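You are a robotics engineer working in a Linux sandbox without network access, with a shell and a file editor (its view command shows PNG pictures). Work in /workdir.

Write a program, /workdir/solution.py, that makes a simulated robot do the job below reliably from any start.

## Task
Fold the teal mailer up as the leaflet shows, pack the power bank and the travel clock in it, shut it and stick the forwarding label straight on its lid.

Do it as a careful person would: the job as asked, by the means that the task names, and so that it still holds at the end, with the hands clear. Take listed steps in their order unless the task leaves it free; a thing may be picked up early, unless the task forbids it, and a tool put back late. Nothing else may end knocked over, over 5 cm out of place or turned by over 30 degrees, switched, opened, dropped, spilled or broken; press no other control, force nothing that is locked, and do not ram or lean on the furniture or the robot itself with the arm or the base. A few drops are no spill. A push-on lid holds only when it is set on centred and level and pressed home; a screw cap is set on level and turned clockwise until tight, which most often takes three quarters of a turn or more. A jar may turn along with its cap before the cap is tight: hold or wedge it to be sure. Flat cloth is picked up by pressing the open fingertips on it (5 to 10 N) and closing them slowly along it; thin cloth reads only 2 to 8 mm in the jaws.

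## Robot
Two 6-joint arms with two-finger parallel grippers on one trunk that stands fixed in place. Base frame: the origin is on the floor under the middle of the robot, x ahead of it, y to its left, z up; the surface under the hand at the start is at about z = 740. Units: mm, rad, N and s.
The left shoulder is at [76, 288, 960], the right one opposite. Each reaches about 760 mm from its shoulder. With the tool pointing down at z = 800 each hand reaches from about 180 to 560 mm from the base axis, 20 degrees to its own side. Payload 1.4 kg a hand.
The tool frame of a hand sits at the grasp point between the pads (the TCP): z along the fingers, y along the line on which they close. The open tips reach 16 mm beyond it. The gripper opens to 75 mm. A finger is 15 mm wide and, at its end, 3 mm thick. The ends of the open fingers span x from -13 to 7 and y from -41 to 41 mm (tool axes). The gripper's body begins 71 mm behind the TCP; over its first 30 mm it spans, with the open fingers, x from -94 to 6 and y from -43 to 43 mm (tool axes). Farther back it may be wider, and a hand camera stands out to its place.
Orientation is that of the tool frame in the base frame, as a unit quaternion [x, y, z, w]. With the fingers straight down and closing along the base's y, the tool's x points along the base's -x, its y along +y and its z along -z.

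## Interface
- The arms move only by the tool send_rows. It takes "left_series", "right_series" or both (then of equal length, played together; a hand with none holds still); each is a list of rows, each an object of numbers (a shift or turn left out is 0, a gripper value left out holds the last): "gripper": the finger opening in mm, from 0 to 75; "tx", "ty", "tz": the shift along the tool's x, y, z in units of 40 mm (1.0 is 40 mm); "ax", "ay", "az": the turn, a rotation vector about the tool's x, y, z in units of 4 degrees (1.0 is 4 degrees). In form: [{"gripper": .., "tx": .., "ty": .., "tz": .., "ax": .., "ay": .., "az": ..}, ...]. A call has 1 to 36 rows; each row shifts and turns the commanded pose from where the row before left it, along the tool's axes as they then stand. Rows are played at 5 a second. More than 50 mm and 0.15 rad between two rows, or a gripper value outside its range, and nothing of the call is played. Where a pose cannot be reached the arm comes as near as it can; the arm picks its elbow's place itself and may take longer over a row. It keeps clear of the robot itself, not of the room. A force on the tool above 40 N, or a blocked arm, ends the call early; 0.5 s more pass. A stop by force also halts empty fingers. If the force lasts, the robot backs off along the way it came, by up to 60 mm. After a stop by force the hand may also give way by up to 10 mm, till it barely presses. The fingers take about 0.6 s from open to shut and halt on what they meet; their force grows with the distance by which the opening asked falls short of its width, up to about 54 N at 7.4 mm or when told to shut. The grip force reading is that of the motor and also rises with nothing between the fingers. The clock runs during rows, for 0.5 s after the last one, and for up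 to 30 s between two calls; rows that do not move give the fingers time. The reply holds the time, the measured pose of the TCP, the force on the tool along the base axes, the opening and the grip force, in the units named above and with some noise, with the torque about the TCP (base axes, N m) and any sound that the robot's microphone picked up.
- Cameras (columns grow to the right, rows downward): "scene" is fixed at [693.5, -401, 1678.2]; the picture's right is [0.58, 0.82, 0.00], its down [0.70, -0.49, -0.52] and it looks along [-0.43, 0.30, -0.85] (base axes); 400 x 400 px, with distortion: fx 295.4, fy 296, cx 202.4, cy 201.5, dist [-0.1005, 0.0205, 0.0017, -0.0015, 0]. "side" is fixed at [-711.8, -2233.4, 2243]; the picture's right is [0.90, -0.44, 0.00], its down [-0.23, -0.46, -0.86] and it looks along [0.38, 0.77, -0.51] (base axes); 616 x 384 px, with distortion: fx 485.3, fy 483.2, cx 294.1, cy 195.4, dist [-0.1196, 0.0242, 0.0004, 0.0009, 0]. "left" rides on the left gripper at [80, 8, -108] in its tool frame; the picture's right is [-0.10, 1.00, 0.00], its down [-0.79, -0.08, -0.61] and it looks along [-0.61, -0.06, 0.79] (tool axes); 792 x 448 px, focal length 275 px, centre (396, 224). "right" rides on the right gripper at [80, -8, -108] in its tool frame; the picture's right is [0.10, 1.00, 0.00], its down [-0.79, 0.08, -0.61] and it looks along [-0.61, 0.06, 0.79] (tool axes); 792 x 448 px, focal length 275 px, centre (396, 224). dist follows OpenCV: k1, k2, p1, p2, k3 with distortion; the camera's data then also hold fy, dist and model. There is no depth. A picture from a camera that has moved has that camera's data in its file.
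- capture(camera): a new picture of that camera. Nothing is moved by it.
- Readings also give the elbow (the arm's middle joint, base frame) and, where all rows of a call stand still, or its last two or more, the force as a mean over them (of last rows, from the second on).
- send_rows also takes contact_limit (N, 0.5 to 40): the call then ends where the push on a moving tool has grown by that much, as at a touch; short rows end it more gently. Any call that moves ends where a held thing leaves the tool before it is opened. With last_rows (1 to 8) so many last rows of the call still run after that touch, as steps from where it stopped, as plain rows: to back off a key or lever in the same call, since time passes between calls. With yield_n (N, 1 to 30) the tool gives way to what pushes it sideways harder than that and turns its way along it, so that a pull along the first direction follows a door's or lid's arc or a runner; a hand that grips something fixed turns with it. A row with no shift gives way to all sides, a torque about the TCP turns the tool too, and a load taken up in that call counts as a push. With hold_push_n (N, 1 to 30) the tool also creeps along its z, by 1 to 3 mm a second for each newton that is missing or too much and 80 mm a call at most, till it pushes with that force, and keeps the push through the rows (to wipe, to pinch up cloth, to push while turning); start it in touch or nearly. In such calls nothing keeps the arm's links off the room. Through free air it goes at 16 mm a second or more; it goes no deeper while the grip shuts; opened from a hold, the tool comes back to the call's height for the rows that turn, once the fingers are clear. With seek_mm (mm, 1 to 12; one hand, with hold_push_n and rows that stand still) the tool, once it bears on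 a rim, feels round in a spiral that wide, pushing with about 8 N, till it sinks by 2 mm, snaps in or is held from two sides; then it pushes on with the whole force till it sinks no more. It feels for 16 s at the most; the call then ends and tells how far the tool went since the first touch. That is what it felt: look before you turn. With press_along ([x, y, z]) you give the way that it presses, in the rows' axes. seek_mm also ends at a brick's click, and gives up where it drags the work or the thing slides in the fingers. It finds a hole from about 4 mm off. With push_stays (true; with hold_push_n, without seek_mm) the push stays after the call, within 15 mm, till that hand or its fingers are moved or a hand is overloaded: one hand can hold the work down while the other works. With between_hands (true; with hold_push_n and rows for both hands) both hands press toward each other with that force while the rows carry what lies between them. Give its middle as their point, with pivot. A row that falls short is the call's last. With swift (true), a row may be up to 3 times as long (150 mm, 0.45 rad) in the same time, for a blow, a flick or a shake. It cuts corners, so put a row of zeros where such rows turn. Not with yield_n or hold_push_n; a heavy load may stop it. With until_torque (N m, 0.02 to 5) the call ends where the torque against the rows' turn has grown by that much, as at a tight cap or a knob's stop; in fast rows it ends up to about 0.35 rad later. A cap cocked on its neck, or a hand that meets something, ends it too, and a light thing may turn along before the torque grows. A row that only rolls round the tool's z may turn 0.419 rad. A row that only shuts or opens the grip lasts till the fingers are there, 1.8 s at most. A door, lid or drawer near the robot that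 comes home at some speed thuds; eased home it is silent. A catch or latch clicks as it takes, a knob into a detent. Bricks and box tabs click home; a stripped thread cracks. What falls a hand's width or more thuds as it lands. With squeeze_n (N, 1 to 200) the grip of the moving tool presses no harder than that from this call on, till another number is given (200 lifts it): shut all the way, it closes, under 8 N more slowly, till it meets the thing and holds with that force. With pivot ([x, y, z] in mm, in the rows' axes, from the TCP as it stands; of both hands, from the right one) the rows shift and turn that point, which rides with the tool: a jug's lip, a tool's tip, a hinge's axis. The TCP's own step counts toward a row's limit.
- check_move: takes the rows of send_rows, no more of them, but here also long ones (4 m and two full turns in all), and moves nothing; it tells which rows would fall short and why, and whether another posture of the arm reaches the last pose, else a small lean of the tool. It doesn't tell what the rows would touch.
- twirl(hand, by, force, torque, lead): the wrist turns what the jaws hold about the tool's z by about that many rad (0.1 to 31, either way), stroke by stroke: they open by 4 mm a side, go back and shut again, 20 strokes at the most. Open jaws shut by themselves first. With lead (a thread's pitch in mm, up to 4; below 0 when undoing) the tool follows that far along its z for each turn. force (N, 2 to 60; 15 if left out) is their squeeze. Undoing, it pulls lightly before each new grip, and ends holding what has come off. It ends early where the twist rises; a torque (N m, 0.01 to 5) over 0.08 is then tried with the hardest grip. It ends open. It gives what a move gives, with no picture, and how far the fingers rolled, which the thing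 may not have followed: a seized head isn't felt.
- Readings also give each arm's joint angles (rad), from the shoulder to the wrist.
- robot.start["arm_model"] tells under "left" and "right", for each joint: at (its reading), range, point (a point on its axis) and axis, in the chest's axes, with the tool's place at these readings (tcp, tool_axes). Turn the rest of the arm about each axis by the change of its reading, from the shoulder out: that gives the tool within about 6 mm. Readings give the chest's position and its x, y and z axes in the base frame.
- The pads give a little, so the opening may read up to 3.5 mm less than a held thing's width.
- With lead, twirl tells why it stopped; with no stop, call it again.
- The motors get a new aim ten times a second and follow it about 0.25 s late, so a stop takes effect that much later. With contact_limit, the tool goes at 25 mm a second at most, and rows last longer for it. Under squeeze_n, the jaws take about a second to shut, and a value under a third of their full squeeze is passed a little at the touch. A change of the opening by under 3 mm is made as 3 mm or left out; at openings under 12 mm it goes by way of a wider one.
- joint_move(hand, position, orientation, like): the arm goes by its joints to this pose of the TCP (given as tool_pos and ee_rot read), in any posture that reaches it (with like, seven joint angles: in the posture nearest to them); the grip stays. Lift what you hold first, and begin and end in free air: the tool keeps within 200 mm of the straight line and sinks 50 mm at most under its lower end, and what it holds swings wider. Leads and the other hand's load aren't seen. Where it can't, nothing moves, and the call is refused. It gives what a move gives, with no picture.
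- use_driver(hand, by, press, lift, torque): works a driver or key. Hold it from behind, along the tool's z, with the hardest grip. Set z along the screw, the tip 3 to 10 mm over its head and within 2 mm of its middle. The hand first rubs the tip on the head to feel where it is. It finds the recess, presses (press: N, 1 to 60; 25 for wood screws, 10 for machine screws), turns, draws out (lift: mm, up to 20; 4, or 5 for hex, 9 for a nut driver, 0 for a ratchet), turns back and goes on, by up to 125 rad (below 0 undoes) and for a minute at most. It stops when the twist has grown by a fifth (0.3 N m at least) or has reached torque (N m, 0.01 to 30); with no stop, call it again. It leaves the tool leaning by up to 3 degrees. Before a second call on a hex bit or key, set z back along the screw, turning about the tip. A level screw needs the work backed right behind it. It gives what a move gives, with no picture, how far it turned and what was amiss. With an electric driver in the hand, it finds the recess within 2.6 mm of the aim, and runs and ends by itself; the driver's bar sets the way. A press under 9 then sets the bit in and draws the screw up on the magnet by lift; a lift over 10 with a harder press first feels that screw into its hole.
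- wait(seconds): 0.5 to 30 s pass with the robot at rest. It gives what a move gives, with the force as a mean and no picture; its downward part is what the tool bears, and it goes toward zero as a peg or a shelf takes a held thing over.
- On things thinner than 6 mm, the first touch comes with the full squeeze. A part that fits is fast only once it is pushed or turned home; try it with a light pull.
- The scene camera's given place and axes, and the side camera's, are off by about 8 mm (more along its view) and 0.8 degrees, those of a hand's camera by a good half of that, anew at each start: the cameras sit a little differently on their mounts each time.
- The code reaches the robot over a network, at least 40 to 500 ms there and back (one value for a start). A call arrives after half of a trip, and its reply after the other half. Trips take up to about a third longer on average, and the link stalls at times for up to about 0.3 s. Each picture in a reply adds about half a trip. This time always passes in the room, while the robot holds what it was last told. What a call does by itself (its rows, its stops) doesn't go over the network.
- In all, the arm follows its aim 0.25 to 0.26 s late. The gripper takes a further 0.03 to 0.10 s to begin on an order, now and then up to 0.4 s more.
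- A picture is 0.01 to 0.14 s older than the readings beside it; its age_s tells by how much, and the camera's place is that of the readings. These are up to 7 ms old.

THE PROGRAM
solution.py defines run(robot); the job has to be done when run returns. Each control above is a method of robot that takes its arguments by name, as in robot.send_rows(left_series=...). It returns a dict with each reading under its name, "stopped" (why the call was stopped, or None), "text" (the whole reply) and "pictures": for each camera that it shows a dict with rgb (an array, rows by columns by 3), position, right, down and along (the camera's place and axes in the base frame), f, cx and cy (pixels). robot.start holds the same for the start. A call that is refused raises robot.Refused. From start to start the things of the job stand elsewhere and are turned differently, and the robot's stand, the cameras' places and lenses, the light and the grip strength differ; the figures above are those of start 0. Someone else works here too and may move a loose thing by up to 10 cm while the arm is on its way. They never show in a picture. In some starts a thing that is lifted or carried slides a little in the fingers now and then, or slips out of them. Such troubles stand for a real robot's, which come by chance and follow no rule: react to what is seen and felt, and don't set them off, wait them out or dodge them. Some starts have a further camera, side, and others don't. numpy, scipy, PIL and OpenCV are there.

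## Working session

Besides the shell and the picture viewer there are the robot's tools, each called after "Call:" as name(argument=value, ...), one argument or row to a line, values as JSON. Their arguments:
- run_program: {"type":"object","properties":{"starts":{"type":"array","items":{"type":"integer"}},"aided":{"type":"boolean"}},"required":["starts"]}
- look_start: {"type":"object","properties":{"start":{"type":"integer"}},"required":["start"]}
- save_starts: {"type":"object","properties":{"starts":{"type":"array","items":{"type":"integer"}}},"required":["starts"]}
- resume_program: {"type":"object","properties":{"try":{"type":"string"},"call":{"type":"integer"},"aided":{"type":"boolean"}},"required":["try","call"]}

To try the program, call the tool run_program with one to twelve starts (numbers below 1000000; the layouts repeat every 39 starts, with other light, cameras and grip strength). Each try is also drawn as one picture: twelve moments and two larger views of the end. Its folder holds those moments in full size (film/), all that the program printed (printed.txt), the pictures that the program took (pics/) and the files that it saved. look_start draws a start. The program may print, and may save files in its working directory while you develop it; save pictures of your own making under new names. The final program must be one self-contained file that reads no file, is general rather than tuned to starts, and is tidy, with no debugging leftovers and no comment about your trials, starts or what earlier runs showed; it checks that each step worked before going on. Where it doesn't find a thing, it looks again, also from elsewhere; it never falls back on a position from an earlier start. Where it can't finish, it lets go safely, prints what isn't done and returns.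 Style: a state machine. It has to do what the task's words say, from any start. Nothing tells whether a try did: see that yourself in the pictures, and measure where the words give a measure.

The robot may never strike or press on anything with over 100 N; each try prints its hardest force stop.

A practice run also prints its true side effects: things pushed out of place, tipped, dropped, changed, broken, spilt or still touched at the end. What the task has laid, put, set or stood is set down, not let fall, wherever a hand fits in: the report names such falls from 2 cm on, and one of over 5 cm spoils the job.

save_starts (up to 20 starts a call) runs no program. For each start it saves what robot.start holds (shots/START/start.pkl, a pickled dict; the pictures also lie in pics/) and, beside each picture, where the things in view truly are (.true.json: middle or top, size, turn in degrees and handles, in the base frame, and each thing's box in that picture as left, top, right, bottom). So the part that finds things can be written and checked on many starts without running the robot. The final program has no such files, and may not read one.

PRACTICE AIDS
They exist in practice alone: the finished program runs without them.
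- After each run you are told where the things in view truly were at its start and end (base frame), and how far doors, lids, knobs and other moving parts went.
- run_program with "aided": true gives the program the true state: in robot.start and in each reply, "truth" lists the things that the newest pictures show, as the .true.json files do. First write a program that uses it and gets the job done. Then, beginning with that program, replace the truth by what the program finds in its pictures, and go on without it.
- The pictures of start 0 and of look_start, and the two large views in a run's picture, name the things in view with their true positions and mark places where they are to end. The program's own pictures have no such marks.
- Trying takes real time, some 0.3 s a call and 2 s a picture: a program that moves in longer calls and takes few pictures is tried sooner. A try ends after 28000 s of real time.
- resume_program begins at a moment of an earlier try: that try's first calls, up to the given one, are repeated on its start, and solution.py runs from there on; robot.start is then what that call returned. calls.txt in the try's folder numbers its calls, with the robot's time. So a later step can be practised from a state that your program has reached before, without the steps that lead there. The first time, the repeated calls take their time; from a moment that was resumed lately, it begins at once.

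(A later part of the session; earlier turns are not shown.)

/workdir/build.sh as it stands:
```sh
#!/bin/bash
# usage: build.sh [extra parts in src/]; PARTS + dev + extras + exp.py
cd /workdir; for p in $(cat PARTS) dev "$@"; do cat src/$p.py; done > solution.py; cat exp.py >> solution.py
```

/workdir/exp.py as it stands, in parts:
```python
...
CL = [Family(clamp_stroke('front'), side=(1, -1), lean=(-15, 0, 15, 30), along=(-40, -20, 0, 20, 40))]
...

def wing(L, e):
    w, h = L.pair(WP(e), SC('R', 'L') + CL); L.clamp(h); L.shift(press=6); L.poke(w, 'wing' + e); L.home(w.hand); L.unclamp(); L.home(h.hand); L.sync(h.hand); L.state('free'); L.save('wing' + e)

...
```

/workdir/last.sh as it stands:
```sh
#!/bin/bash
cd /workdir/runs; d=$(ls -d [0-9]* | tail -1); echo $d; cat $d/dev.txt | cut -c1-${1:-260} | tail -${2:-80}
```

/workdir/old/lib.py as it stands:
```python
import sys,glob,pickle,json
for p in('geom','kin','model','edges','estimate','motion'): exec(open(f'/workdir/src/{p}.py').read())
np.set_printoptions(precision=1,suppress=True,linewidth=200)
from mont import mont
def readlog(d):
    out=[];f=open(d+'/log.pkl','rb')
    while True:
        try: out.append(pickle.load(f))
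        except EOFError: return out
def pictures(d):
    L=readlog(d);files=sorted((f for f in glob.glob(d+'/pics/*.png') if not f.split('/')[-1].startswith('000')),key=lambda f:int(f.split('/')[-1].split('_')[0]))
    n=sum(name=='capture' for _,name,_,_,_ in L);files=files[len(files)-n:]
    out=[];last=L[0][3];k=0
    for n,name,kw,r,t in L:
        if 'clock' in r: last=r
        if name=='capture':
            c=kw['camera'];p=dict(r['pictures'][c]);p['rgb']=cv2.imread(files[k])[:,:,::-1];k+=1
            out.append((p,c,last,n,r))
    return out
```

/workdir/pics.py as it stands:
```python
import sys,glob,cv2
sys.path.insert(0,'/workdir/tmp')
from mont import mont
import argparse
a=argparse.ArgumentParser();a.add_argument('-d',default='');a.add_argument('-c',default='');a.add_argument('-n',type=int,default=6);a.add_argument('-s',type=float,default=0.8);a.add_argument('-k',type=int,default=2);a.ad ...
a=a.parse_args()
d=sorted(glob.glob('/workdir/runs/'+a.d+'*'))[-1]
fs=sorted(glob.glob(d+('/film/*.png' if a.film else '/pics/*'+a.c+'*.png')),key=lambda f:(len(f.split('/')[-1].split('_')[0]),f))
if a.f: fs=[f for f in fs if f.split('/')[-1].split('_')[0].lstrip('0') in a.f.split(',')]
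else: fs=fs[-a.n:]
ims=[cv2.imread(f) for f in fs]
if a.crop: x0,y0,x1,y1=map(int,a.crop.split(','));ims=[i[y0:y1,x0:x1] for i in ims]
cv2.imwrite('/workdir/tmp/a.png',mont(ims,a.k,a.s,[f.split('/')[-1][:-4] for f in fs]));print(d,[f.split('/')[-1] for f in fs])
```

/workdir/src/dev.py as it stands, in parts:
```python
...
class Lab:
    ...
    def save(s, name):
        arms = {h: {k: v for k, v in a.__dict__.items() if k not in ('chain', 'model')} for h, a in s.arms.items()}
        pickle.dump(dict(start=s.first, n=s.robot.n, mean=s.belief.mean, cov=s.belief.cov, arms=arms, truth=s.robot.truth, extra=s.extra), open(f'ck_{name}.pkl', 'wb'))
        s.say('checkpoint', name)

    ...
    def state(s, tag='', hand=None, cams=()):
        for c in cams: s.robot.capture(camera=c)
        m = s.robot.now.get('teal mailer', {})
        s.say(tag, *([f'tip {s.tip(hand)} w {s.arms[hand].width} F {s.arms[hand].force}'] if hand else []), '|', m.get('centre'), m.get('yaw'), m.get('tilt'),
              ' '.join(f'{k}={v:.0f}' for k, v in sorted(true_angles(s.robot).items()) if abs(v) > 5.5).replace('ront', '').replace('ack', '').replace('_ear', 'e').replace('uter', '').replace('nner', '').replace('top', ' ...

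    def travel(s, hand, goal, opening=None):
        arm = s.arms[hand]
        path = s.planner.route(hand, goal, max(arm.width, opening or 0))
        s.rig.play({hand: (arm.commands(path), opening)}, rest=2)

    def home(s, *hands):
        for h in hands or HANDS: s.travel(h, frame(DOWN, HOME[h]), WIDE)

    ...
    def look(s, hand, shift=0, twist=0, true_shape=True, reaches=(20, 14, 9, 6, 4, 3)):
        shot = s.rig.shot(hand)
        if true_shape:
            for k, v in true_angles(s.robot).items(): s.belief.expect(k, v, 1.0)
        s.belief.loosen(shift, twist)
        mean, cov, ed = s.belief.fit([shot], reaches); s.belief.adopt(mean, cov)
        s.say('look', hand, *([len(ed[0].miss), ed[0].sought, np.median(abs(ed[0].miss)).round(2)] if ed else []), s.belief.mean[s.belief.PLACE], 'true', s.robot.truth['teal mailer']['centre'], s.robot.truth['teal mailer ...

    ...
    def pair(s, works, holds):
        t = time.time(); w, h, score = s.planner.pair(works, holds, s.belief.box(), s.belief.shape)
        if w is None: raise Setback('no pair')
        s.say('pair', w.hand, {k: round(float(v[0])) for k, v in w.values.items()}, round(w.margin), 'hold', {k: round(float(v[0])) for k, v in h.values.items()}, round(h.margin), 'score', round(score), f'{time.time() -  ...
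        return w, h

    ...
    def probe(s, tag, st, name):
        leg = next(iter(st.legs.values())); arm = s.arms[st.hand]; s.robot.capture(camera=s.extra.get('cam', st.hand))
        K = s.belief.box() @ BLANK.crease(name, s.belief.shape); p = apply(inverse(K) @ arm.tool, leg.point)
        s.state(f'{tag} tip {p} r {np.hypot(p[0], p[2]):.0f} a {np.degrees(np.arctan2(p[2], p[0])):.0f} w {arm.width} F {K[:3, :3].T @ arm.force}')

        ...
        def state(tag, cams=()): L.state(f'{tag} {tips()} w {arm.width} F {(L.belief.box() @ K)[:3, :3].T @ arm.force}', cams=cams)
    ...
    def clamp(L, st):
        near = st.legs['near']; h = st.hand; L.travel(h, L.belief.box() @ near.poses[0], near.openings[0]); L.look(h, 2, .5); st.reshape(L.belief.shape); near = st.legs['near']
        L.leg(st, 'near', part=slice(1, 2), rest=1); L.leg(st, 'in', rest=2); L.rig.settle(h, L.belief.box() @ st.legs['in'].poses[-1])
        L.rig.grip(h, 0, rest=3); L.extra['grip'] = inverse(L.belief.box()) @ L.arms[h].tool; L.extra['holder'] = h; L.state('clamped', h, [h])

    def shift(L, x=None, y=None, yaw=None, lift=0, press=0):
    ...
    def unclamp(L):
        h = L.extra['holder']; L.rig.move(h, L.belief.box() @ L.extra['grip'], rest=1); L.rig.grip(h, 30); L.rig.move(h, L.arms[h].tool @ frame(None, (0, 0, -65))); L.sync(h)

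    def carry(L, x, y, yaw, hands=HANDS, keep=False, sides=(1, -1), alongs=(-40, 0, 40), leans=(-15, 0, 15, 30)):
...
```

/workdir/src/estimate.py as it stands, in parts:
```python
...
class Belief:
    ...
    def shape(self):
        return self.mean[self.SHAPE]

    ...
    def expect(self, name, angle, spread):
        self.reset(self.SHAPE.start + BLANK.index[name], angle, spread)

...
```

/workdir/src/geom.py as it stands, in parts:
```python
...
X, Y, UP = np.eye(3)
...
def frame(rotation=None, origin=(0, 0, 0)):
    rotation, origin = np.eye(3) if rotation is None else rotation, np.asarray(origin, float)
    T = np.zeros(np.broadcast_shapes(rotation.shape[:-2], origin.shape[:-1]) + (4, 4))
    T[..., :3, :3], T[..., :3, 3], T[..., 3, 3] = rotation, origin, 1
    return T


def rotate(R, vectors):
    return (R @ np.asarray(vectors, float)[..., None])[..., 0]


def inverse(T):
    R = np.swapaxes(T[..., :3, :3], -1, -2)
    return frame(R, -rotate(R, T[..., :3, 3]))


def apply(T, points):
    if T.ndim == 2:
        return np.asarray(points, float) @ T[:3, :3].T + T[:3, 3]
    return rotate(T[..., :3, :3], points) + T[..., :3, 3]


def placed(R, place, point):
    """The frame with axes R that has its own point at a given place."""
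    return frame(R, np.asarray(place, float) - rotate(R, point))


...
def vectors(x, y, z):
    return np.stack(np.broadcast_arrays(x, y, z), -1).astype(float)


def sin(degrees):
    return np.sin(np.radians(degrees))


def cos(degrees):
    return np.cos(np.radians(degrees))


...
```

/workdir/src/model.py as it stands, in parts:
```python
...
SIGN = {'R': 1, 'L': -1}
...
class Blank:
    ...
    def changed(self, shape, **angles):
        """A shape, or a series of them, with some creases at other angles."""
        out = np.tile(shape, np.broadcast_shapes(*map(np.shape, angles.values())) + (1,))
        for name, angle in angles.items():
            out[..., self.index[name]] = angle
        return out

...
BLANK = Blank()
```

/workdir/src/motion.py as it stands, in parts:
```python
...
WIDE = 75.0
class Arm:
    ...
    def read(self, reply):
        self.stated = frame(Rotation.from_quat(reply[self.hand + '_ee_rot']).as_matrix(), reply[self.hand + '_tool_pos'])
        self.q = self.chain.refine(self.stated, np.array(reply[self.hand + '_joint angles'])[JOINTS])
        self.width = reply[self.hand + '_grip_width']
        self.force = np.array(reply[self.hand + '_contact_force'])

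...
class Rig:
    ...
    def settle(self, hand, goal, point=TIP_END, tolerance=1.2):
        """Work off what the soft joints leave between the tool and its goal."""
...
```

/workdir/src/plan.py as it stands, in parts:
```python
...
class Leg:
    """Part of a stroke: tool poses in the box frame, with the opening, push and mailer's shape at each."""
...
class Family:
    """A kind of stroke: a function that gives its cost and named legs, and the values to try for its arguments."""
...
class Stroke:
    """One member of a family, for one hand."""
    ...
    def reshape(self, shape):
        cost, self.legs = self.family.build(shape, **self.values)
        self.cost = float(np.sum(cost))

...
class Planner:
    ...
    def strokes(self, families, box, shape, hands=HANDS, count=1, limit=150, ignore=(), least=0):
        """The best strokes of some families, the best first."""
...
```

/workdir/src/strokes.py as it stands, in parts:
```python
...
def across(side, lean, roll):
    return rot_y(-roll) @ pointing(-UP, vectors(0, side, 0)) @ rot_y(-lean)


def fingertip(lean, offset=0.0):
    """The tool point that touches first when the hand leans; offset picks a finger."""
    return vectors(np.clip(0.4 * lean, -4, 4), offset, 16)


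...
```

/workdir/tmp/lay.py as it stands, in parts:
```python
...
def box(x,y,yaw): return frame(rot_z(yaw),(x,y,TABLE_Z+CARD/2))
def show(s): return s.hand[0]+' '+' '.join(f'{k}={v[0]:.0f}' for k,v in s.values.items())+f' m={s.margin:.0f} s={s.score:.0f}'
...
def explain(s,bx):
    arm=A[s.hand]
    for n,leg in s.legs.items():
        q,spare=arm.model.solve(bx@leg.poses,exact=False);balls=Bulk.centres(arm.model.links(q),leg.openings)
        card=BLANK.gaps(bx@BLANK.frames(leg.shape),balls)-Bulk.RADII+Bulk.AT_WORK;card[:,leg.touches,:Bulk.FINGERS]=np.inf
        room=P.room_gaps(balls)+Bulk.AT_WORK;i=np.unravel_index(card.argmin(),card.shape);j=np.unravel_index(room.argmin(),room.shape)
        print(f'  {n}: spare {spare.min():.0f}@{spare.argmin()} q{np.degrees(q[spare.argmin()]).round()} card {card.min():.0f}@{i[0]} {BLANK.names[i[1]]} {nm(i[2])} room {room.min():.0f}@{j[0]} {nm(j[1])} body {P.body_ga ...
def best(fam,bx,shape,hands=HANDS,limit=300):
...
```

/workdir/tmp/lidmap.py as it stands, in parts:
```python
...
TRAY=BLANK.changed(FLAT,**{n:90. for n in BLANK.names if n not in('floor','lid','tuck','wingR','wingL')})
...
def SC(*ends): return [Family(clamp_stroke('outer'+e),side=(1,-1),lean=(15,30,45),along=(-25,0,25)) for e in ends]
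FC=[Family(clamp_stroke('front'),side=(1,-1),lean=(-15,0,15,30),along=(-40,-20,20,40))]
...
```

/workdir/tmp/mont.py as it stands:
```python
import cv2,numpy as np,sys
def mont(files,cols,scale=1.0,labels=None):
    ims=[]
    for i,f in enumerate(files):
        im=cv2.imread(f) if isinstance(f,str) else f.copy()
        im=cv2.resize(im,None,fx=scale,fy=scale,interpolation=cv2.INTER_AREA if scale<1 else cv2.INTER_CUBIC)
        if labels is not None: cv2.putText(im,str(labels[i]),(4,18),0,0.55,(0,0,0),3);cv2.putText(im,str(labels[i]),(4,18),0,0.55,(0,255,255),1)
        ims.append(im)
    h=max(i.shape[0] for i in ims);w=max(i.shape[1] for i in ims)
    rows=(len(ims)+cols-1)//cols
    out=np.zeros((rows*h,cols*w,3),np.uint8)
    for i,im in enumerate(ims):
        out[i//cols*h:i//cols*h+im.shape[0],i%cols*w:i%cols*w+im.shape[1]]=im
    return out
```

```bash
cd /workdir; ./last.sh 240 60
```

```text
075_start34
556 carry left {'side': array([-1.]), 'lean': array([15.]), 'along': array([-40.])} 13.75
558 look left 216 319 0.31 [425.5  15.4 741.4   0.    0.  -91.4] true [429.0, 16.0, 741.0] -92.0
565 clamped tip [-37.7 -55.1  37.3] w 2.6 F [ 3.7 -2.1  0.4] | [428.0, 16.0, 742.0] -91.0 0 b=89 beR=90 f=90 iL=98 iR=86 oL=90 oR=90 tL=81 tR=94
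568 shifted tip [-37.8 -55.2  36.8] w 2.6 F [-4.9  2.9  0.8] | [424.0, 0.0, 742.0] -110.0 0 b=89 beR=90 f=90 iL=98 iR=86 oL=90 oR=90 tL=81 tR=94
573 look left 230 291 0.44 [ 421.1    1.1  741.4   -0.    -0.  -110. ] true [424.0, 0.0, 741.0] -109.0
574 pair right {'up': 1, 'along': 172, 'lean': 35, 'twist': 270, 'first': -20, 'last': 45} 17 hold {'side': 1, 'lean': 45, 'along': -25} 15 score 12 1.4s
576 look left 252 389 0.37 [ 420.3    0.1  741.4   -0.    -0.  -109.9] true [424.0, 0.0, 741.0] -109.0
583 clamped tip [-86.2  24.2  40.2] w 8.8 F [ 3.3 -2.  -0.7] | [424.0, 0.0, 743.0] -109.0 1 b=90 f=90 feL=90 iL=98 iR=86 oL=90 oR=90 tL=82 tR=94
586 shifted tip [-86.3  24.   39.5] w 8.6 F [ 2.6 -2.   6.9] | [423.0, 1.0, 743.0] -110.0 1 b=90 f=90 feL=90 iL=98 iR=86 oL=90 oR=90 tL=82 tR=94
588 look right 276 371 0.46 [ 421.7    2.1  741.4    0.    -0.  -111.3] true [423.0, 1.0, 743.0] -110.0
597 over e [ 4.1 -0.5 -4.9] o [ 10.2   3.1 -11.3] tip [-31.  176.8  29.8] r 43 a 136 w 0.0 F [-0.8  4.4  3.6] | [426.0, 2.0, 743.0] -108.0 1 b=85 beL=90 feL=90 iL=98 iR=86 lid=-12 oL=90 tL=82 tR=93 wingR=111
601 over e [ 1.8 -2.2 -3.4] o [ 12.2  -2.4 -18.1] tip [-37.3 175.4  17.1] r 41 a 155 w 0.0 F [-2.6  4.8  3. ] | [428.0, 2.0, 742.0] -107.0 0 b=85 beL=90 feL=90 iL=99 iR=86 lid=-19 oL=90 tL=82 tR=93 wingR=119
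604 look right 184 270 0.38 [ 425.6    3.4  741.4    0.    -0.  -108.8] true [428.0, 2.0, 743.0] -108.0
604 poked | [428.0, 2.0, 743.0] -108.0 1 b=89 beL=90 f=90 feL=90 iL=98 lid=-8 oL=90 tL=83 tR=93 wingR=64
610 look left 242 377 0.33 [ 424.3    3.4  741.4    0.    -0.  -108.9] true [427.0, 3.0, 741.0] -108.0
613 look left 279 403 0.19 [ 425.1    2.9  741.4    0.    -0.  -108.8] true [427.0, 3.0, 741.0] -108.0
613 free | [427.0, 3.0, 741.0] -108.0 0 beL=90 f=90 iL=96 iR=86 oL=90 oR=90 tL=83 tR=93 wingR=64
613 checkpoint wingR
613 carry left {'side': array([-1.]), 'lean': array([15.]), 'along': array([-40.])} 13.75
615 look left 171 269 0.29 [ 422.9    2.6  741.4    0.    -0.  -108.5] true [427.0, 3.0, 741.0] -108.0
622 clamped tip [-36.8 -54.2  36.3] w 2.6 F [ 3.1 -2.4 -0.2] | [427.0, 3.0, 742.0] -108.0 0 b=89 beL=90 f=91 iL=96 iR=86 lid=-8 oL=90 oR=90 tL=83 tR=93
627 shifted tip [-35.6 -51.7  36.3] w 2.6 F [ 5.6 -4.6  0.2] | [428.0, 2.0, 742.0] -70.0 0 b=89 beL=90 f=90 iL=96 iR=86 lid=-8 oL=90 oR=90 tL=83 tR=93
632 look left 150 250 0.39 [424.2   2.1 741.4   0.   -0.  -69.4] true [427.0, 2.0, 741.0] -70.0
633 pair left {'up': -1, 'along': -172, 'lean': 35, 'twist': 90, 'first': -20, 'last': 45} 15 hold {'side': 1, 'lean': 15, 'along': 40} 21 score 13 1.4s
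635 look right 225 375 0.57 [423.5   3.1 741.4   0.   -0.  -70.4] true [427.0, 2.0, 741.0] -70.0
642 clamped tip [ 38.4 -52.8  39.4] w 2.6 F [-1.5 -0.5  0.4] | [429.0, 2.0, 742.0] -70.0 1 b=90 beR=90 f=91 feR=90 iL=96 iR=86 lid=-7 oR=90 tL=83 tR=93 wingR=64
645 shifted tip [ 37.1 -53.8  37.6] w 2.6 F [-3.  -1.2  5.4] | [430.0, 2.0, 742.0] -70.0 0 b=90 beR=90 f=91 feR=90 iL=96 iR=86 lid=-7 oR=90 tL=83 tR=93 wingR=64
647 look left 233 289 0.35 [426.7   2.3 741.4   0.   -0.  -70.5] true [430.0, 2.0, 742.0] -70.0
655 over e [-1.6 -0.4 -0.5] o [-3.4  5.1  1.1] tip [ -28.4 -172.6   30. ] r 41 a 133 w 0.0 F [1.9 1.3 5.2] | [432.0, 3.0, 742.0] -71.0 0 b=86 beL=90 f=91 iL=96 iR=86 lid=-18 oL=90 oR=90 tL=83 tR=93 wingL=120
657 over e [-1.4  1.  -0. ] o [-4.5  5.9  1.1] tip [ -37.  -171.9   20.3] r 42 a 151 w 0.0 F [ 1.6 -0.4  7.4] | [432.0, 3.0, 741.0] -71.0 0 b=85 beL=90 f=91 iL=96 iR=86 lid=-20 oL=90 oR=90 tL=83 tR=93 wingL=133
660 look left 180 278 0.33 [429.2   2.8 741.4   0.   -0.  -71.1] true [432.0, 3.0, 741.0] -71.0
660 poked | [432.0, 3.0, 741.0] -71.0 0 b=89 beR=90 f=91 iL=96 iR=86 lid=-8 oR=90 tL=83 tR=93 wingL=64 wingR=64
666 look right 194 337 0.55 [429.8   2.7 741.4   0.   -0.  -71.7] true [433.0, 1.0, 741.0] -71.0
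669 look right 332 431 0.27 [430.5   2.5 741.4   0.   -0.  -71.1] true [433.0, 1.0, 741.0] -71.0
669 free | [433.0, 1.0, 741.0] -71.0 0 beR=90 f=91 iL=96 iR=86 oL=90 oR=90 tL=83 tR=93 wingL=64 wingR=64
669 checkpoint wingL
```

```bash
cd /workdir
cat >> src/strokes.py <<'E'


def curl_stroke(name, radius, push, rest=90):
    """One fingertip rolls a flap over; the other gets behind the panel that bears it, and the two shut on both."""
    touches = (name, BLANK.names[BLANK.parent[BLANK.index[name]]])

    def build(shape, side, lean, along, first, last):
        crease, start = BLANK.crease(name, shape), shape[BLANK.index[name]]

        def leg(angles, gap, press=0.0, back=0.0, opening=None):
            angles = np.asarray(angles, float)
            slopes = first + (last - first) * np.clip(angles / 130, 0, 1)
            u, z = radius * cos(angles) + gap * sin(angles), radius * sin(angles) - gap * cos(angles)
            opening = np.clip(z + 16 - 14 * np.clip((angles - 100) / 45, 0, 1), 6, WIDE) if opening is None else opening
            poses = crease @ placed(across(side, lean, slopes - 90), vectors(u, along, z), fingertip(lean, -side * opening / 2))
            way = rotate(crease[:3, :3], vectors(-sin(angles), 0, cos(angles) * (angles < 90)))
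            return Leg(poses @ frame(None, -np.reshape(back, (-1, 1)) * UP), opening, BLANK.changed(shape, **{name: angles}),
                       fingertip(lean), touches, press, way)
        over, back = np.linspace(start, 145, 8), np.linspace(150, rest, 4)
        return 0.05 * np.abs(first + 20) + 0.2 * np.abs(last) + 0.04 * np.abs(np.abs(lean) - 30), {
            'near': leg([start, start], np.array([20, 14]), back=[45, 0]),
            'over': leg(over, 3, push * np.clip((over - start) / 25, 0, 1)),
            'shut': leg([160, 172], 2),
            'back': leg(back, 3, push * (back - rest) / 70),
            'leave': leg([rest, rest], 14, back=[5, 55])}
    return build
E
cat tmp/lidmap.py | head -40
```

```text
from lay import *
TRAY=BLANK.changed(FLAT,**{n:90. for n in BLANK.names if n not in('floor','lid','tuck','wingR','wingL')})
T1=BLANK.changed(TRAY,wingR=91.,wingL=91.)
T2=BLANK.changed(T1,tuck=62.,lid=-8.)
T3=BLANK.changed(T2,lid=35.)
CAP=[Family(cap_stroke(),side=(1,-1),lean=(-30,-15,0,15,30),along=(-25,0,25))]
def WP(e): return [Family(poke_stroke('wing'+e,40,3.5,160),up=[SIGN[e]],along=[SIGN[e]*172],lean=(20,35,50,65),twist=range(0,360,30),first=(-35,-20,-5),last=(15,30,45,70))]
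def SC(*ends): return [Family(clamp_stroke('outer'+e),side=(1,-1),lean=(15,30,45),along=(-25,0,25)) for e in ends]
FC=[Family(clamp_stroke('front'),side=(1,-1),lean=(-15,0,15,30),along=(-40,-20,20,40))]
TK=[Family(tuck_stroke(),side=(1,-1),lean=(-30,-15,0,15,30),along=(-25,0,25),slope=(20,35),back=(15,30,45))]
if __name__=='__main__':
  yaws=range(-180,180,15)
  for name,f in (('wingR',lambda bx:P.pair(WP('R'),SC('L')+FC,bx,TRAY)),('tuck',lambda bx:P.pair(TK,SC('R','L'),bx,T1)),('cap',lambda bx:(lambda r:(r[0],None,r[0].score) if r else (None,None,-np.inf))(P.strokes(CAP,bx,T3)))):
    print(name,' '.join(f'{y:4d}' for y in yaws))
    for x in (300,360,420,480):
      print(f'{x:5d}',' '.join((lambda r:'   .' if r[0] is None else f'{r[0].hand[0]}{r[2]:3.0f}')(f(box(x,0,y))) for y in yaws),flush=True)
```

```bash
cd /workdir; sed -i 's/np.clip(z + 16 - 14 \* np.clip/np.clip(z + 24 - 22 * np.clip/' src/strokes.py; ./build.sh; cd tmp; cat lib.py | head -20; cat > curlmap.py <<'E'
from lidmap import *
def CW(e): return [Family(curl_stroke('wing'+e,40,3.5),side=(1,-1),lean=(-50,-35,-20,0,20,35,50),along=[SIGN[e]*176],first=(-35,-20,0),last=(0,12))]
yaws=range(-180,180,15)
print('     ',' '.join(f'{y:4d}' for y in yaws))
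for x in (300,360,420,480):
    print(f'{x:5d}',' '.join((lambda r:'   .' if r[0] is None else f'{r[0].hand[0]}{r[2]:3.0f}')(P.pair(CW('R'),SC('L')+FC,box(x,0,y),TRAY)) for y in yaws),flush=True)
for y in (-120,-90,-60):
    s=best(CW('R')[0],box(420,0,y),TRAY);print(y,show(s));explain(s,box(420,0,y))
E
time python3 curlmap.py
```

```text
import sys,glob,pickle,json,os
PARTS=open('/workdir/PARTS').read().split()
for p in PARTS: exec(compile(open(f'/workdir/src/{p}.py').read(),p+'.py','exec'))
np.set_printoptions(precision=1,suppress=True,linewidth=200)
from mont import mont
def readlog(d):
    out=[];f=open(d+'/log.pkl','rb')
    while True:
        try: out.append(pickle.load(f))
        except EOFError: return out
def pictures(d):
    L=readlog(d);files=sorted((f for f in glob.glob(d+'/pics/*.png') if not f.split('/')[-1].startswith('000')),key=lambda f:int(f.split('/')[-1].split('_')[0]))
    n=sum(name=='capture' for _,name,_,_,_ in L);files=files[len(files)-n:]
    out=[];last=L[0][3];k=0
    for n,name,kw,r,t in L:
        if 'clock' in r: last=r
        if name=='capture':
            c=kw['camera'];p=dict(r['pictures'][c]);p['rgb']=cv2.imread(files[k])[:,:,::-1];k+=1
            out.append((p,c,last,n,r))
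    return out
      -180 -165 -150 -135 -120 -105  -90  -75  -60  -45  -30  -15    0   15   30   45   60   75   90  105  120  135  150  165
  300    .    .    .    . r  3 r  4 r  4 r 13 r  1    .    .    .    .    .    . l  4 l 14 l 14 l  5    .    .    .    .    .
  360    .    .    . r  0 r  4 r  3 r  5 r  7    .    .    .    .    .    .    . l  1 l 13 l 14 l 10 l  0    .    .    .    .
  420 r -4    . r  1 r  4 r  4 r  3 r  7    .    .    .    .    .    .    .    .    . l  6 l 14 l 10 l  3    .    .    .    .
  480 r -1 r  4 r  4 r  4 r  4 r  3 r  7    .    .    .    .    .    .    .    .    .    . l 13 l  4    .    .    . r  3 r  0
-120 r side=-1 lean=-20 along=176 first=-20 last=0 m=5 s=5
  near: spare 12@0 q[ -6.  24. 118.  29.  20. -79.] card 59@1 wingR palm room 65@1 cam body 202
  over: spare 15@0 q[  2.  23. 126.   2.  23. -58.] card 10@7 tuck fin room 65@7 cam body 145
  shut: spare 36@0 q[ 19.  22. 139. -45.  52. -16.] card 5@1 tuck fin room 65@1 cam body 151
  back: spare 33@3 q[ 12.  19. 141. -38.  41. -25.] card 9@0 tuck fin room 65@0 cam body 144
  leave: spare 24@1 q[  2.   8. 146. -24.  32. -35.] card 57@0 tuck fin room 67@0 cam body 144
-90 r side=1 lean=35 along=176 first=0 last=0 m=8 s=7
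  near: spare 26@1 q[ 1. 49. 86. 44. 35. 92.] card 55@1 wingR palm room 84@1 fin body 281
  over: spare 9@7 q[ 11.  42. 100.  23.  36. 109.] card 25@7 tuck fin room 84@0 fin body 246
  shut: spare 8@1 q[ 12.  44.  98.  23.  37. 110.] card 19@1 tuck fin room 84@1 fin body 255
  back: spare 9@0 q[ 11.  43. 100.  22.  36. 109.] card 24@0 tuck fin room 84@0 fin body 246
  leave: spare 21@0 q[ 4. 43. 97. 34. 35. 97.] card 68@0 topR tip room 87@0 fin body 246
-60 r side=-1 lean=-50 along=176 first=0 last=0 m=-39 s=-41
  near: spare -39@0 q[  14.   73.   14.  106.   52. -110.] card 15@1 tuck fin room 118@1 tip body 311
  over: spare -25@0 q[  17.   76.   14.  102.   51. -107.] card -7@7 tuck palm room 119@0 tip body 288
  shut: spare -8@0 q[ 25.  75.  14.  96.  50. -97.] card -10@1 tuck cyl room 128@1 tip body 295
  back: spare -12@3 q[  20.   75.   14.  100.   51. -103.] card -7@0 tuck palm room 127@3 tip body 289
  leave: spare -23@1 q[  15.   71.   14.  107.   51. -109.] card 12@0 tuck palm room 129@0 tip body 292
real	0m29.826s
user	0m29.657s
sys	0m0.308s
```

```bash
cd /workdir; sed -i "s/    touches = (name, BLANK.names\[BLANK.parent\[BLANK.index\[name\]\]\])\n\n    def build(shape, side, lean, along, first, last)/XX/" src/strokes.py; python3 - <<'E'
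s=open('src/strokes.py').read()
s=s.replace("""shut on both.\"\"\"
    touches = (name, BLANK.names[BLANK.parent[BLANK.index[name]]])""","""shut on both.\"\"\"
    touches = (name, 'lid', 'tuck')""")
open('src/strokes.py','w').write(s)
s=open('exp.py').read()
i=s.index('def wing(')
s=s[:i]+'''def CW(e): return [Family(curl_stroke('wing'+e,40,3.5),side=(1,-1),lean=(-50,-35,-20,0,20,35,50),along=[SIGN[e]*176],first=(-35,-20,0),last=(0,12))]
def wing(L, e):
    name = 'wing' + e
    w, h = L.pair(CW(e), SC('R', 'L') + CL); L.clamp(h); L.shift(press=6)
    near = w.legs['near']; L.travel(w.hand, L.belief.box() @ near.poses[0], near.openings[0]); L.look(w.hand, 2, .5); w.reshape(L.belief.shape); near = w.legs['near']
    L.leg(w, 'near', part=slice(1, 2), rest=1); L.rig.settle(w.hand, L.belief.box() @ near.poses[1], near.point)
    L.leg(w, 'over', part=slice(0, 6), step=8); L.probe('over', w, name); L.leg(w, 'over', part=slice(6, 8), step=8, rest=1); L.probe('over', w, name)
    L.leg(w, 'shut', step=5, rest=3, squeeze_n=15); L.probe('shut', w, name)
    L.leg(w, 'back', step=6, squeeze_n=200); L.probe('back', w, name); L.leg(w, 'leave'); L.belief.expect(name, 88, 3); L.look(w.hand, 2, .5); L.state('curled')
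    L.home(w.hand); L.unclamp(); L.home(h.hand); L.state('free'); L.save(name)

def trial(robot):
    L = Lab(robot, '/workdir/runs/074_start34/ck_packed.pkl')
    L.home(L.carry(420, 0, -110)); wing(L, 'R')
    L.home(L.carry(420, 0, -70)); wing(L, 'L')
    L.home(L.carry(420, 0, -125)); L.save('turned')
'''
open('exp.py','w').write(s)
E
./build.sh; python3 dry.py 34
```

```text
570 pair right {'side': -1, 'lean': -20, 'along': 176, 'first': 0, 'last': 12} 15 hold {'side': -1, 'lean': 15, 'along': -40} 14 score 10 0.7s
617 pair left {'side': 1, 'lean': -20, 'along': -176, 'first': 0, 'last': 12} 15 hold {'side': 1, 'lean': 15, 'along': 20} 16 score 10 0.7s
dry done, clock 186
```

Call:
resume_program(
  try="074_start34",
  call=556,
  aided=true,
)

```text
start 34: the program ran to its end; ended at 1346 s after 126 calls; force stops 0; side effects: none; picture: runs/076_start34/film.png
truly, at the start (base frame, mm): teal mailer middle [417.0, -26.0, 741.0], turned -120.0 degrees; power bank middle [588.0, -297.0, 748.0], turned -177.0 degrees; teal mailer inside top [420.0, -28.0, 743.0], turned -120.0 degrees; travel clock middle [507.0, -442.0, 749.0], turned -10.0 degrees; forwarding label middle [557.0, 295.0, 815.0], turned -127.0 degrees; teal mailer right inner wall middle [323.0, -190.0, 741.0], turned to 0.0 degrees (shut 90.0, open 0.0); teal mailer right wall top middle [340.0, -161.0, 741.0], turned to -0.0 degrees (shut 90.0, open 0.0); teal mailer right outer wall middle [357.0, -130.0, 741.0], turned to -0.0 degrees (shut 90.0, open 0.0); teal mailer right front ear middle [287.0, -78.0, 741.0], turned to -0.0 degrees (shut 90.0, open 0.0); teal mailer front wall middle [341.0, 17.0, 741.0], turned to 0.0 degrees (shut 90.0, open 0.0);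 teal mailer right back ear middle [437.0, -165.0, 741.0], turned to -0.0 degrees (shut 90.0, open 0.0); teal mailer left front ear middle [396.0, 112.0, 741.0], turned to -0.0 degrees (shut 90.0, open 0.0); teal mailer left outer wall middle [477.0, 78.0, 741.0], turned to -0.0 degrees (shut 90.0, open 0.0); teal mailer back wall middle [493.0, -70.0, 741.0], turned to -0.0 degrees (shut 90.0, open 0.0); teal mailer right lid wing middle [519.0, -200.0, 741.0], turned to 0.0 degrees (shut 90.0, open 0.0); teal mailer left wall top middle [494.0, 108.0, 741.0], turned to -0.0 degrees (shut 90.0, open 0.0)
truly, at the end (base frame, mm): teal mailer middle [427.0, -3.0, 741.0], turned -125.0 degrees; power bank middle [448.0, 23.0, 751.0], turned 56.0 degrees; teal mailer inside top [430.0, -6.0, 743.0], turned -125.0 degrees; travel clock middle [417.0, -32.0, 752.0], turned 55.0 degrees; forwarding label middle [557.0, 295.0, 815.0], turned -127.0 degrees; teal mailer right lid wing middle [411.0, -85.0, 860.0], turned to 92.0 degrees (shut 90.0, open 0.0); teal mailer right wall top middle [378.0, -73.0, 804.0], turned to 92.9 degrees (shut 90.0, open 0.0); teal mailer right outer wall middle [376.0, -76.0, 773.0], turned to 89.6 degrees (shut 90.0, open 0.0); teal mailer right inner wall middle [380.0, -70.0, 773.0], turned to 86.4 degrees (shut 90.0, open 0.0); teal mailer tuck flap middle [474.0, -37.0, 942.0], turned to -1.3 degrees (shut 90.0, open 0.0); teal mailer left front ear middle [450.0, 84.0, 771.0], turned to 89.5 degrees (shut 90.0, open 0.0); teal mailer front wall middle [381.0, 29.0, 773.0], turned to 90.9 degrees (shut 90.0, open 0.0); teal mailer left wall top middle [476.0, 66.0, 805.0], turned to 83.7 degrees (shut 90.0, open 0.0); teal mailer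 lid middle [473.0, -36.0, 859.0], turned to 0.1 degrees (shut 90.0, open 0.0); teal mailer left outer wall middle [478.0, 69.0, 773.0], turned to 89.6 degrees (shut 90.0, open 0.0); teal mailer left inner wall middle [473.0, 63.0, 774.0], turned to 95.6 degrees (shut 90.0, open 0.0)
truly, parts that move: teal mailer right inner wall turns from 90 (shut) to 0 (open) degrees: 0 at the start, 0 to 86.4 on the way, 86.4 at the end; teal mailer right wall top turns from 90 (shut) to 0 (open) degrees: -0 at the start, -0 to 93.6 on the way, 92.9 at the end; teal mailer right outer wall turns from 90 (shut) to 0 (open) degrees: -0 at the start, -0 to 89.6 on the way, 89.6 at the end; teal mailer right front ear turns from 90 (shut) to 0 (open) degrees: -0 at the start, -0 to 89.5 on the way, 89.5 at the end; teal mailer front wall turns from 90 (shut) to 0 (open) degrees: 0 at the start, 0 to 91.2 on the way, 90.9 at the end; teal mailer right back ear turns from 90 (shut) to 0 (open) degrees: -0 at the start, -0 to 89.5 on the way, 89.5 at the end; teal mailer left front ear turns from 90 (shut) to 0 (open) degrees: -0 at the start, -0 to 89.6 on the way, 89.5 at the end; teal mailer left outer wall turns from 90 (shut) to 0 (open) degrees: -0 at the start, -0 to 90 on the way, 89.6 at the end
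```

```bash
cd /workdir; ./last.sh 240 60 | grep -v -e look -e clamped -e shifted
```

```text
076_start34
556 carry left {'side': array([-1.]), 'lean': array([15.]), 'along': array([-40.])} 13.75
574 pair right {'side': -1, 'lean': -20, 'along': 176, 'first': -20, 'last': 0} 11 hold {'side': 1, 'lean': 30, 'along': 25} 16 score 10 0.7s
594 over tip [-11.3 175.4  15.3] r 19 a 126 w 60.6 F [-0.5 -2.8 -4.8] | [424.0, 2.0, 743.0] -112.0 1 f=90 feL=90 iL=97 iR=86 oL=90 oR=90 tL=83 tR=93 wingR=100
596 over tip [-30.3 173.8  15.6] r 34 a 153 w 28.2 F [4.3 1.5 2.5] | [424.0, 2.0, 743.0] -111.0 1 f=90 feL=90 iL=97 iR=86 oL=90 oR=90 tL=83 tR=93 wingR=138
598 shut tip [-36.6 173.4   4.7] r 37 a 173 w 7.2 F [3.  1.9 4.4] | [425.0, 2.0, 743.0] -111.0 1 b=90 f=90 feL=90 iL=97 iR=86 oL=90 oR=90 tL=83 tR=93 wingR=168
600 back tip [ -0.7 175.8   7.4] r 7 a 95 w 65.0 F [0.6 0.4 4.3] | [425.0, 2.0, 743.0] -111.0 1 b=90 f=90 feL=90 iL=97 iR=86 oL=90 oR=90 tL=83 tR=93 wingR=92
602 curled | [425.0, 2.0, 743.0] -111.0 1 b=90 f=90 feL=90 iL=97 iR=86 oL=90 oR=90 tL=83 tR=93 wingR=92
609 free | [425.0, 2.0, 741.0] -111.0 0 f=90 feL=90 iL=96 iR=86 oL=90 oR=90 tL=84 tR=93 wingR=92
609 checkpoint wingR
609 carry left {'side': array([-1.]), 'lean': array([15.]), 'along': array([-40.])} 13.75
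627 pair left {'side': 1, 'lean': -20, 'along': -176, 'first': -20, 'last': 0} 10 hold {'side': 1, 'lean': 15, 'along': 20} 10 score 9 0.9s
646 over tip [ -12.9 -175.1   15.8] r 20 a 129 w 60.6 F [-0.8  2.3 -4. ] | [424.0, 3.0, 741.0] -70.0 0 beL=90 f=91 iL=96 iR=86 oL=90 oR=90 tL=84 tR=93 wingL=20
648 over tip [ -29.  -174.9   11.1] r 31 a 159 w 27.5 F [ 5.5 -3.4  1.2] | [425.0, 2.0, 741.0] -70.0 0 beL=90 f=91 iL=96 iR=86 oL=90 oR=90 tL=84 tR=93 wingL=28
   !! 649 stopped in row 6 (left hand): the held thing left the tool; the commanded pose is now the measured one
651 shut tip [ -32.2 -175.    -3.1] r 32 a -175 w 8.5 F [ 5.4 -3.2  1.8] | [429.0, -2.0, 741.0] -72.0 0 beL=90 f=91 iL=96 iR=86 oL=90 oR=90 tL=84 tR=93 wingL=15
653 back tip [  -1.9 -173.8    9.7] r 10 a 101 w 64.5 F [-0.7 -1.   4. ] | [429.0, -2.0, 741.0] -73.0 0 b=89 beL=90 f=91 iL=96 iR=86 oL=90 oR=90 tL=84 tR=93 wingL=15
655 curled | [429.0, -2.0, 741.0] -73.0 0 b=89 f=91 iL=96 iR=86 oL=90 oR=90 tL=84 tR=93 wingL=15 wingR=92
662 free | [429.0, -3.0, 741.0] -72.0 0 beL=90 f=91 feL=90 iL=96 iR=86 oL=90 oR=90 tL=84 tR=93 wingL=15 wingR=92
662 checkpoint wingL
662 carry right {'side': array([1.]), 'lean': array([15.]), 'along': array([-40.])} 2.188017355915086
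682 checkpoint turned
```

```bash
cd /workdir; grep -n "" runs/076_start34/dev.txt | sed -n 22,32p | cut -c1-200; python3 pics.py -d 076 -c left -n 8 -s 0.6 -k 3
```

```text
22:618 clamped tip [-35.5 -56.6  36.5] w 2.6 F [-1.   0.1 -0.1] | [424.0, 2.0, 742.0] -111.0 0 b=90 beR=90 f=90 iL=96 iR=86 oL=90 oR=90 tL=84 tR=93
23:621 shifted tip [-35.8 -56.2  35.5] w 2.6 F [ 5.4 -3.6  0.4] | [423.0, 2.0, 741.0] -70.0 0 b=90 beR=90 f=91 iL=96 iR=86 oL=90 oR=90 tL=84 tR=93
24:626 look left 188 286 0.52 [420.    2.6 741.4  -0.   -0.  -69.9] true [423.0, 2.0, 741.0] -70.0
25:627 pair left {'side': 1, 'lean': -20, 'along': -176, 'first': -20, 'last': 0} 10 hold {'side': 1, 'lean': 15, 'along': 20} 10 score 9 0.9s
26:629 look right 183 326 0.53 [418.8   4.1 741.4  -0.   -0.  -70.4] true [423.0, 2.0, 741.0] -70.0
27:636 clamped tip [ 17.5 -53.7  38.9] w 2.6 F [ 2.8  2.8 -0.5] | [424.0, 3.0, 742.0] -70.0 0 b=90 beR=90 f=91 feR=90 iL=96 iR=86 oL=90 oR=90 tL=84 tR=93 wingR=92
28:639 shifted tip [ 16.3 -54.6  38.2] w 2.6 F [-0.5  0.   8.7] | [424.0, 3.0, 741.0] -70.0 0 b=90 beR=90 f=91 feR=90 iL=96 iR=86 oL=90 oR=90 tL=84 tR=93 wingR=92
29:641 look left 345 410 0.29 [420.1   3.9 741.4   0.   -0.  -70.5] true [424.0, 3.0, 741.0] -70.0
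30:646 over tip [ -12.9 -175.1   15.8] r 20 a 129 w 60.6 F [-0.8  2.3 -4. ] | [424.0, 3.0, 741.0] -70.0 0 beL=90 f=91 iL=96 iR=86 oL=90 oR=90 tL=84 tR=93 wingL=20
31:648 over tip [ -29.  -174.9   11.1] r 31 a 159 w 27.5 F [ 5.5 -3.4  1.2] | [425.0, 2.0, 741.0] -70.0 0 beL=90 f=91 iL=96 iR=86 oL=90 oR=90 tL=84 tR=93 wingL=28
32:   !! 649 stopped in row 6 (left hand): the held thing left the tool; the commanded pose is now the measured one
/workdir/runs/076_start34 ['690_left.png', '698_left.png', '713_left.png', '718_left.png', '720_left.png', '723_left.png', '725_left.png', '727_left.png']
```

View /workdir/tmp/a.png

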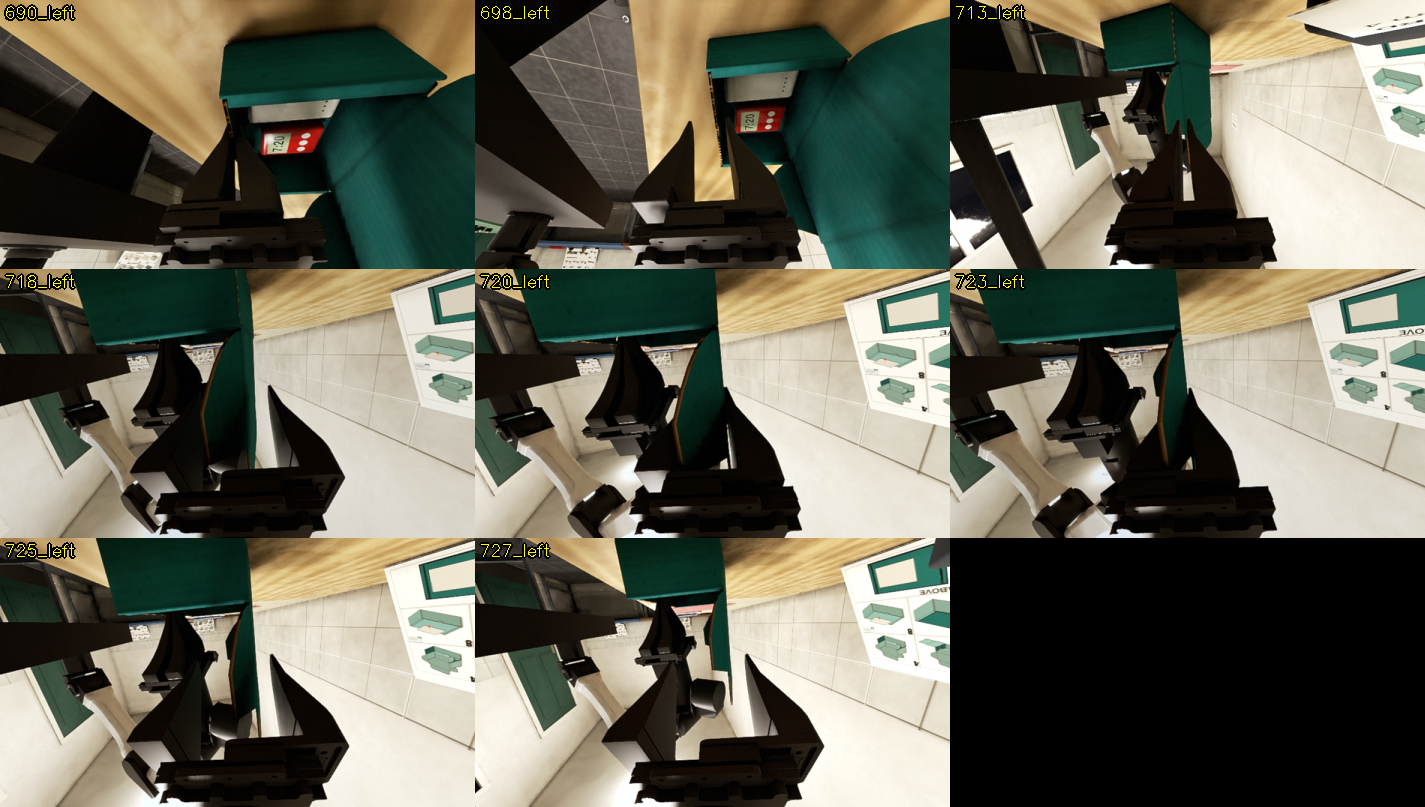

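```bash
cd /workdir/tmp; cat > c1.py <<'E'
from lidmap import *
f=Family(curl_stroke('wingL',40,3.5),side=[1],lean=[-20],along=[-176],first=[-20],last=[0])
s=Stroke(f,0,'left',TRAY);K=inverse(BLANK.crease('wingL',TRAY))
for n in('near','over'):
    l=s.legs[n]
    for T,o,F in zip(l.poses,l.openings,l.forces): print(n,apply(K@T,fingertip(-20,-o/2)),apply(K@T,fingertip(-20,o/2)),round(o),(K@T)[:3,2].round(2),K[:3,:3]@F)
E
python3 c1.py; cat tr.py; grep -n -e "^64[1-6]" -e "^71[3-8]" ../runs/076_start34/calls.txt | cut -c1-200
```

```text
near [  79.7 -191.4  -34.5] [  77.7 -191.4  -40.1] 6 [-0.9  0.3  0.3] [0. 0. 0.]
near [  40. -176.  -14.] [  36.6 -176.   -23.4] 10 [-0.9  0.3  0.3] [0. 0. 0.]
over [  40. -176.   -3.] [  32.8 -176.   -22.7] 21 [-0.9  0.3  0.3] [0. 0. 0.]
over [  38.5 -176.    11.3] [  28.3 -176.   -22.5] 35 [-0.9  0.3  0.3] [-1.   0.   2.7]
over [  32.  -176.    24.2] [  20.6 -176.   -22.6] 48 [-0.9  0.3  0.2] [-2.3  0.   2.6]
over [  21.3 -176.    34. ] [  10.8 -176.   -23. ] 58 [-0.9  0.3  0.2] [-3.1  0.   1.6]
over [   8.  -176.    39.3] [  -0.  -176.   -23.5] 63 [-0.9  0.3  0.1] [-3.5  0.   0.4]
over [  -6.5 -176.    39.6] [ -10.9 -176.   -22.1] 62 [-0.9  0.3  0.1] [-3.4  0.   0. ]
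over [ -20.1 -176.    34.7] [ -20.8 -176.   -12.1] 47 [-0.9  0.3  0. ] [-2.9  0.   0. ]
over [ -31.  -176.    25.4] [ -31. -176.   -2.] 27 [-0.9  0.3 -0. ] [-2.  0.  0.]
from lay import *
d=sorted(glob.glob('/workdir/runs/'+sys.argv[1]+'*'))[-1];h=sys.argv[2];ck=pickle.load(open(sys.argv[3],'rb'))
A={k:Arm(k,ck['start']) for k in HANDS};B=Belief({k:A[k].model for k in HANDS});B.adopt(ck['mean'],ck['cov'])
for n,name,kw,r,t in readlog(d)[1:]:
    if name=='capture' or not int(sys.argv[4])<=n<=int(sys.argv[5]): continue
    A[h].read(r);T=A[h].model.links(A[h].q)[0];print(n,len(kw.get(h+'_series',[])),apply(T,(4,0,16)),T[:3,2].round(2),A[h].force,A[h].width,np.degrees(A[h].q).round())
641:641 1260.4 s capture
642:642 1262.7 s send_rows
643:643 1264.2 s send_rows
644:644 1265.7 s send_rows
645:645 1268.8 s send_rows
646:646 1269.2 s capture
```

```bash
cd /workdir; python3 pics.py -d 076 -c left -f 713,718,720,723 -s 1.6 -k 2 --crop 200,60,620,380; ls runs/076_start34/film
```

```text
/workdir/runs/076_start34 ['713_left.png', '718_left.png', '720_left.png', '723_left.png']
00_1092s.png
01_1114s.png
02_1120s.png
03_1147s.png
04_1189s.png
05_1217s.png
06_1223s.png
07_1253s.png
08_1295s.png
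09_1332s.png
10_1337s.png
11_1346s.png
```

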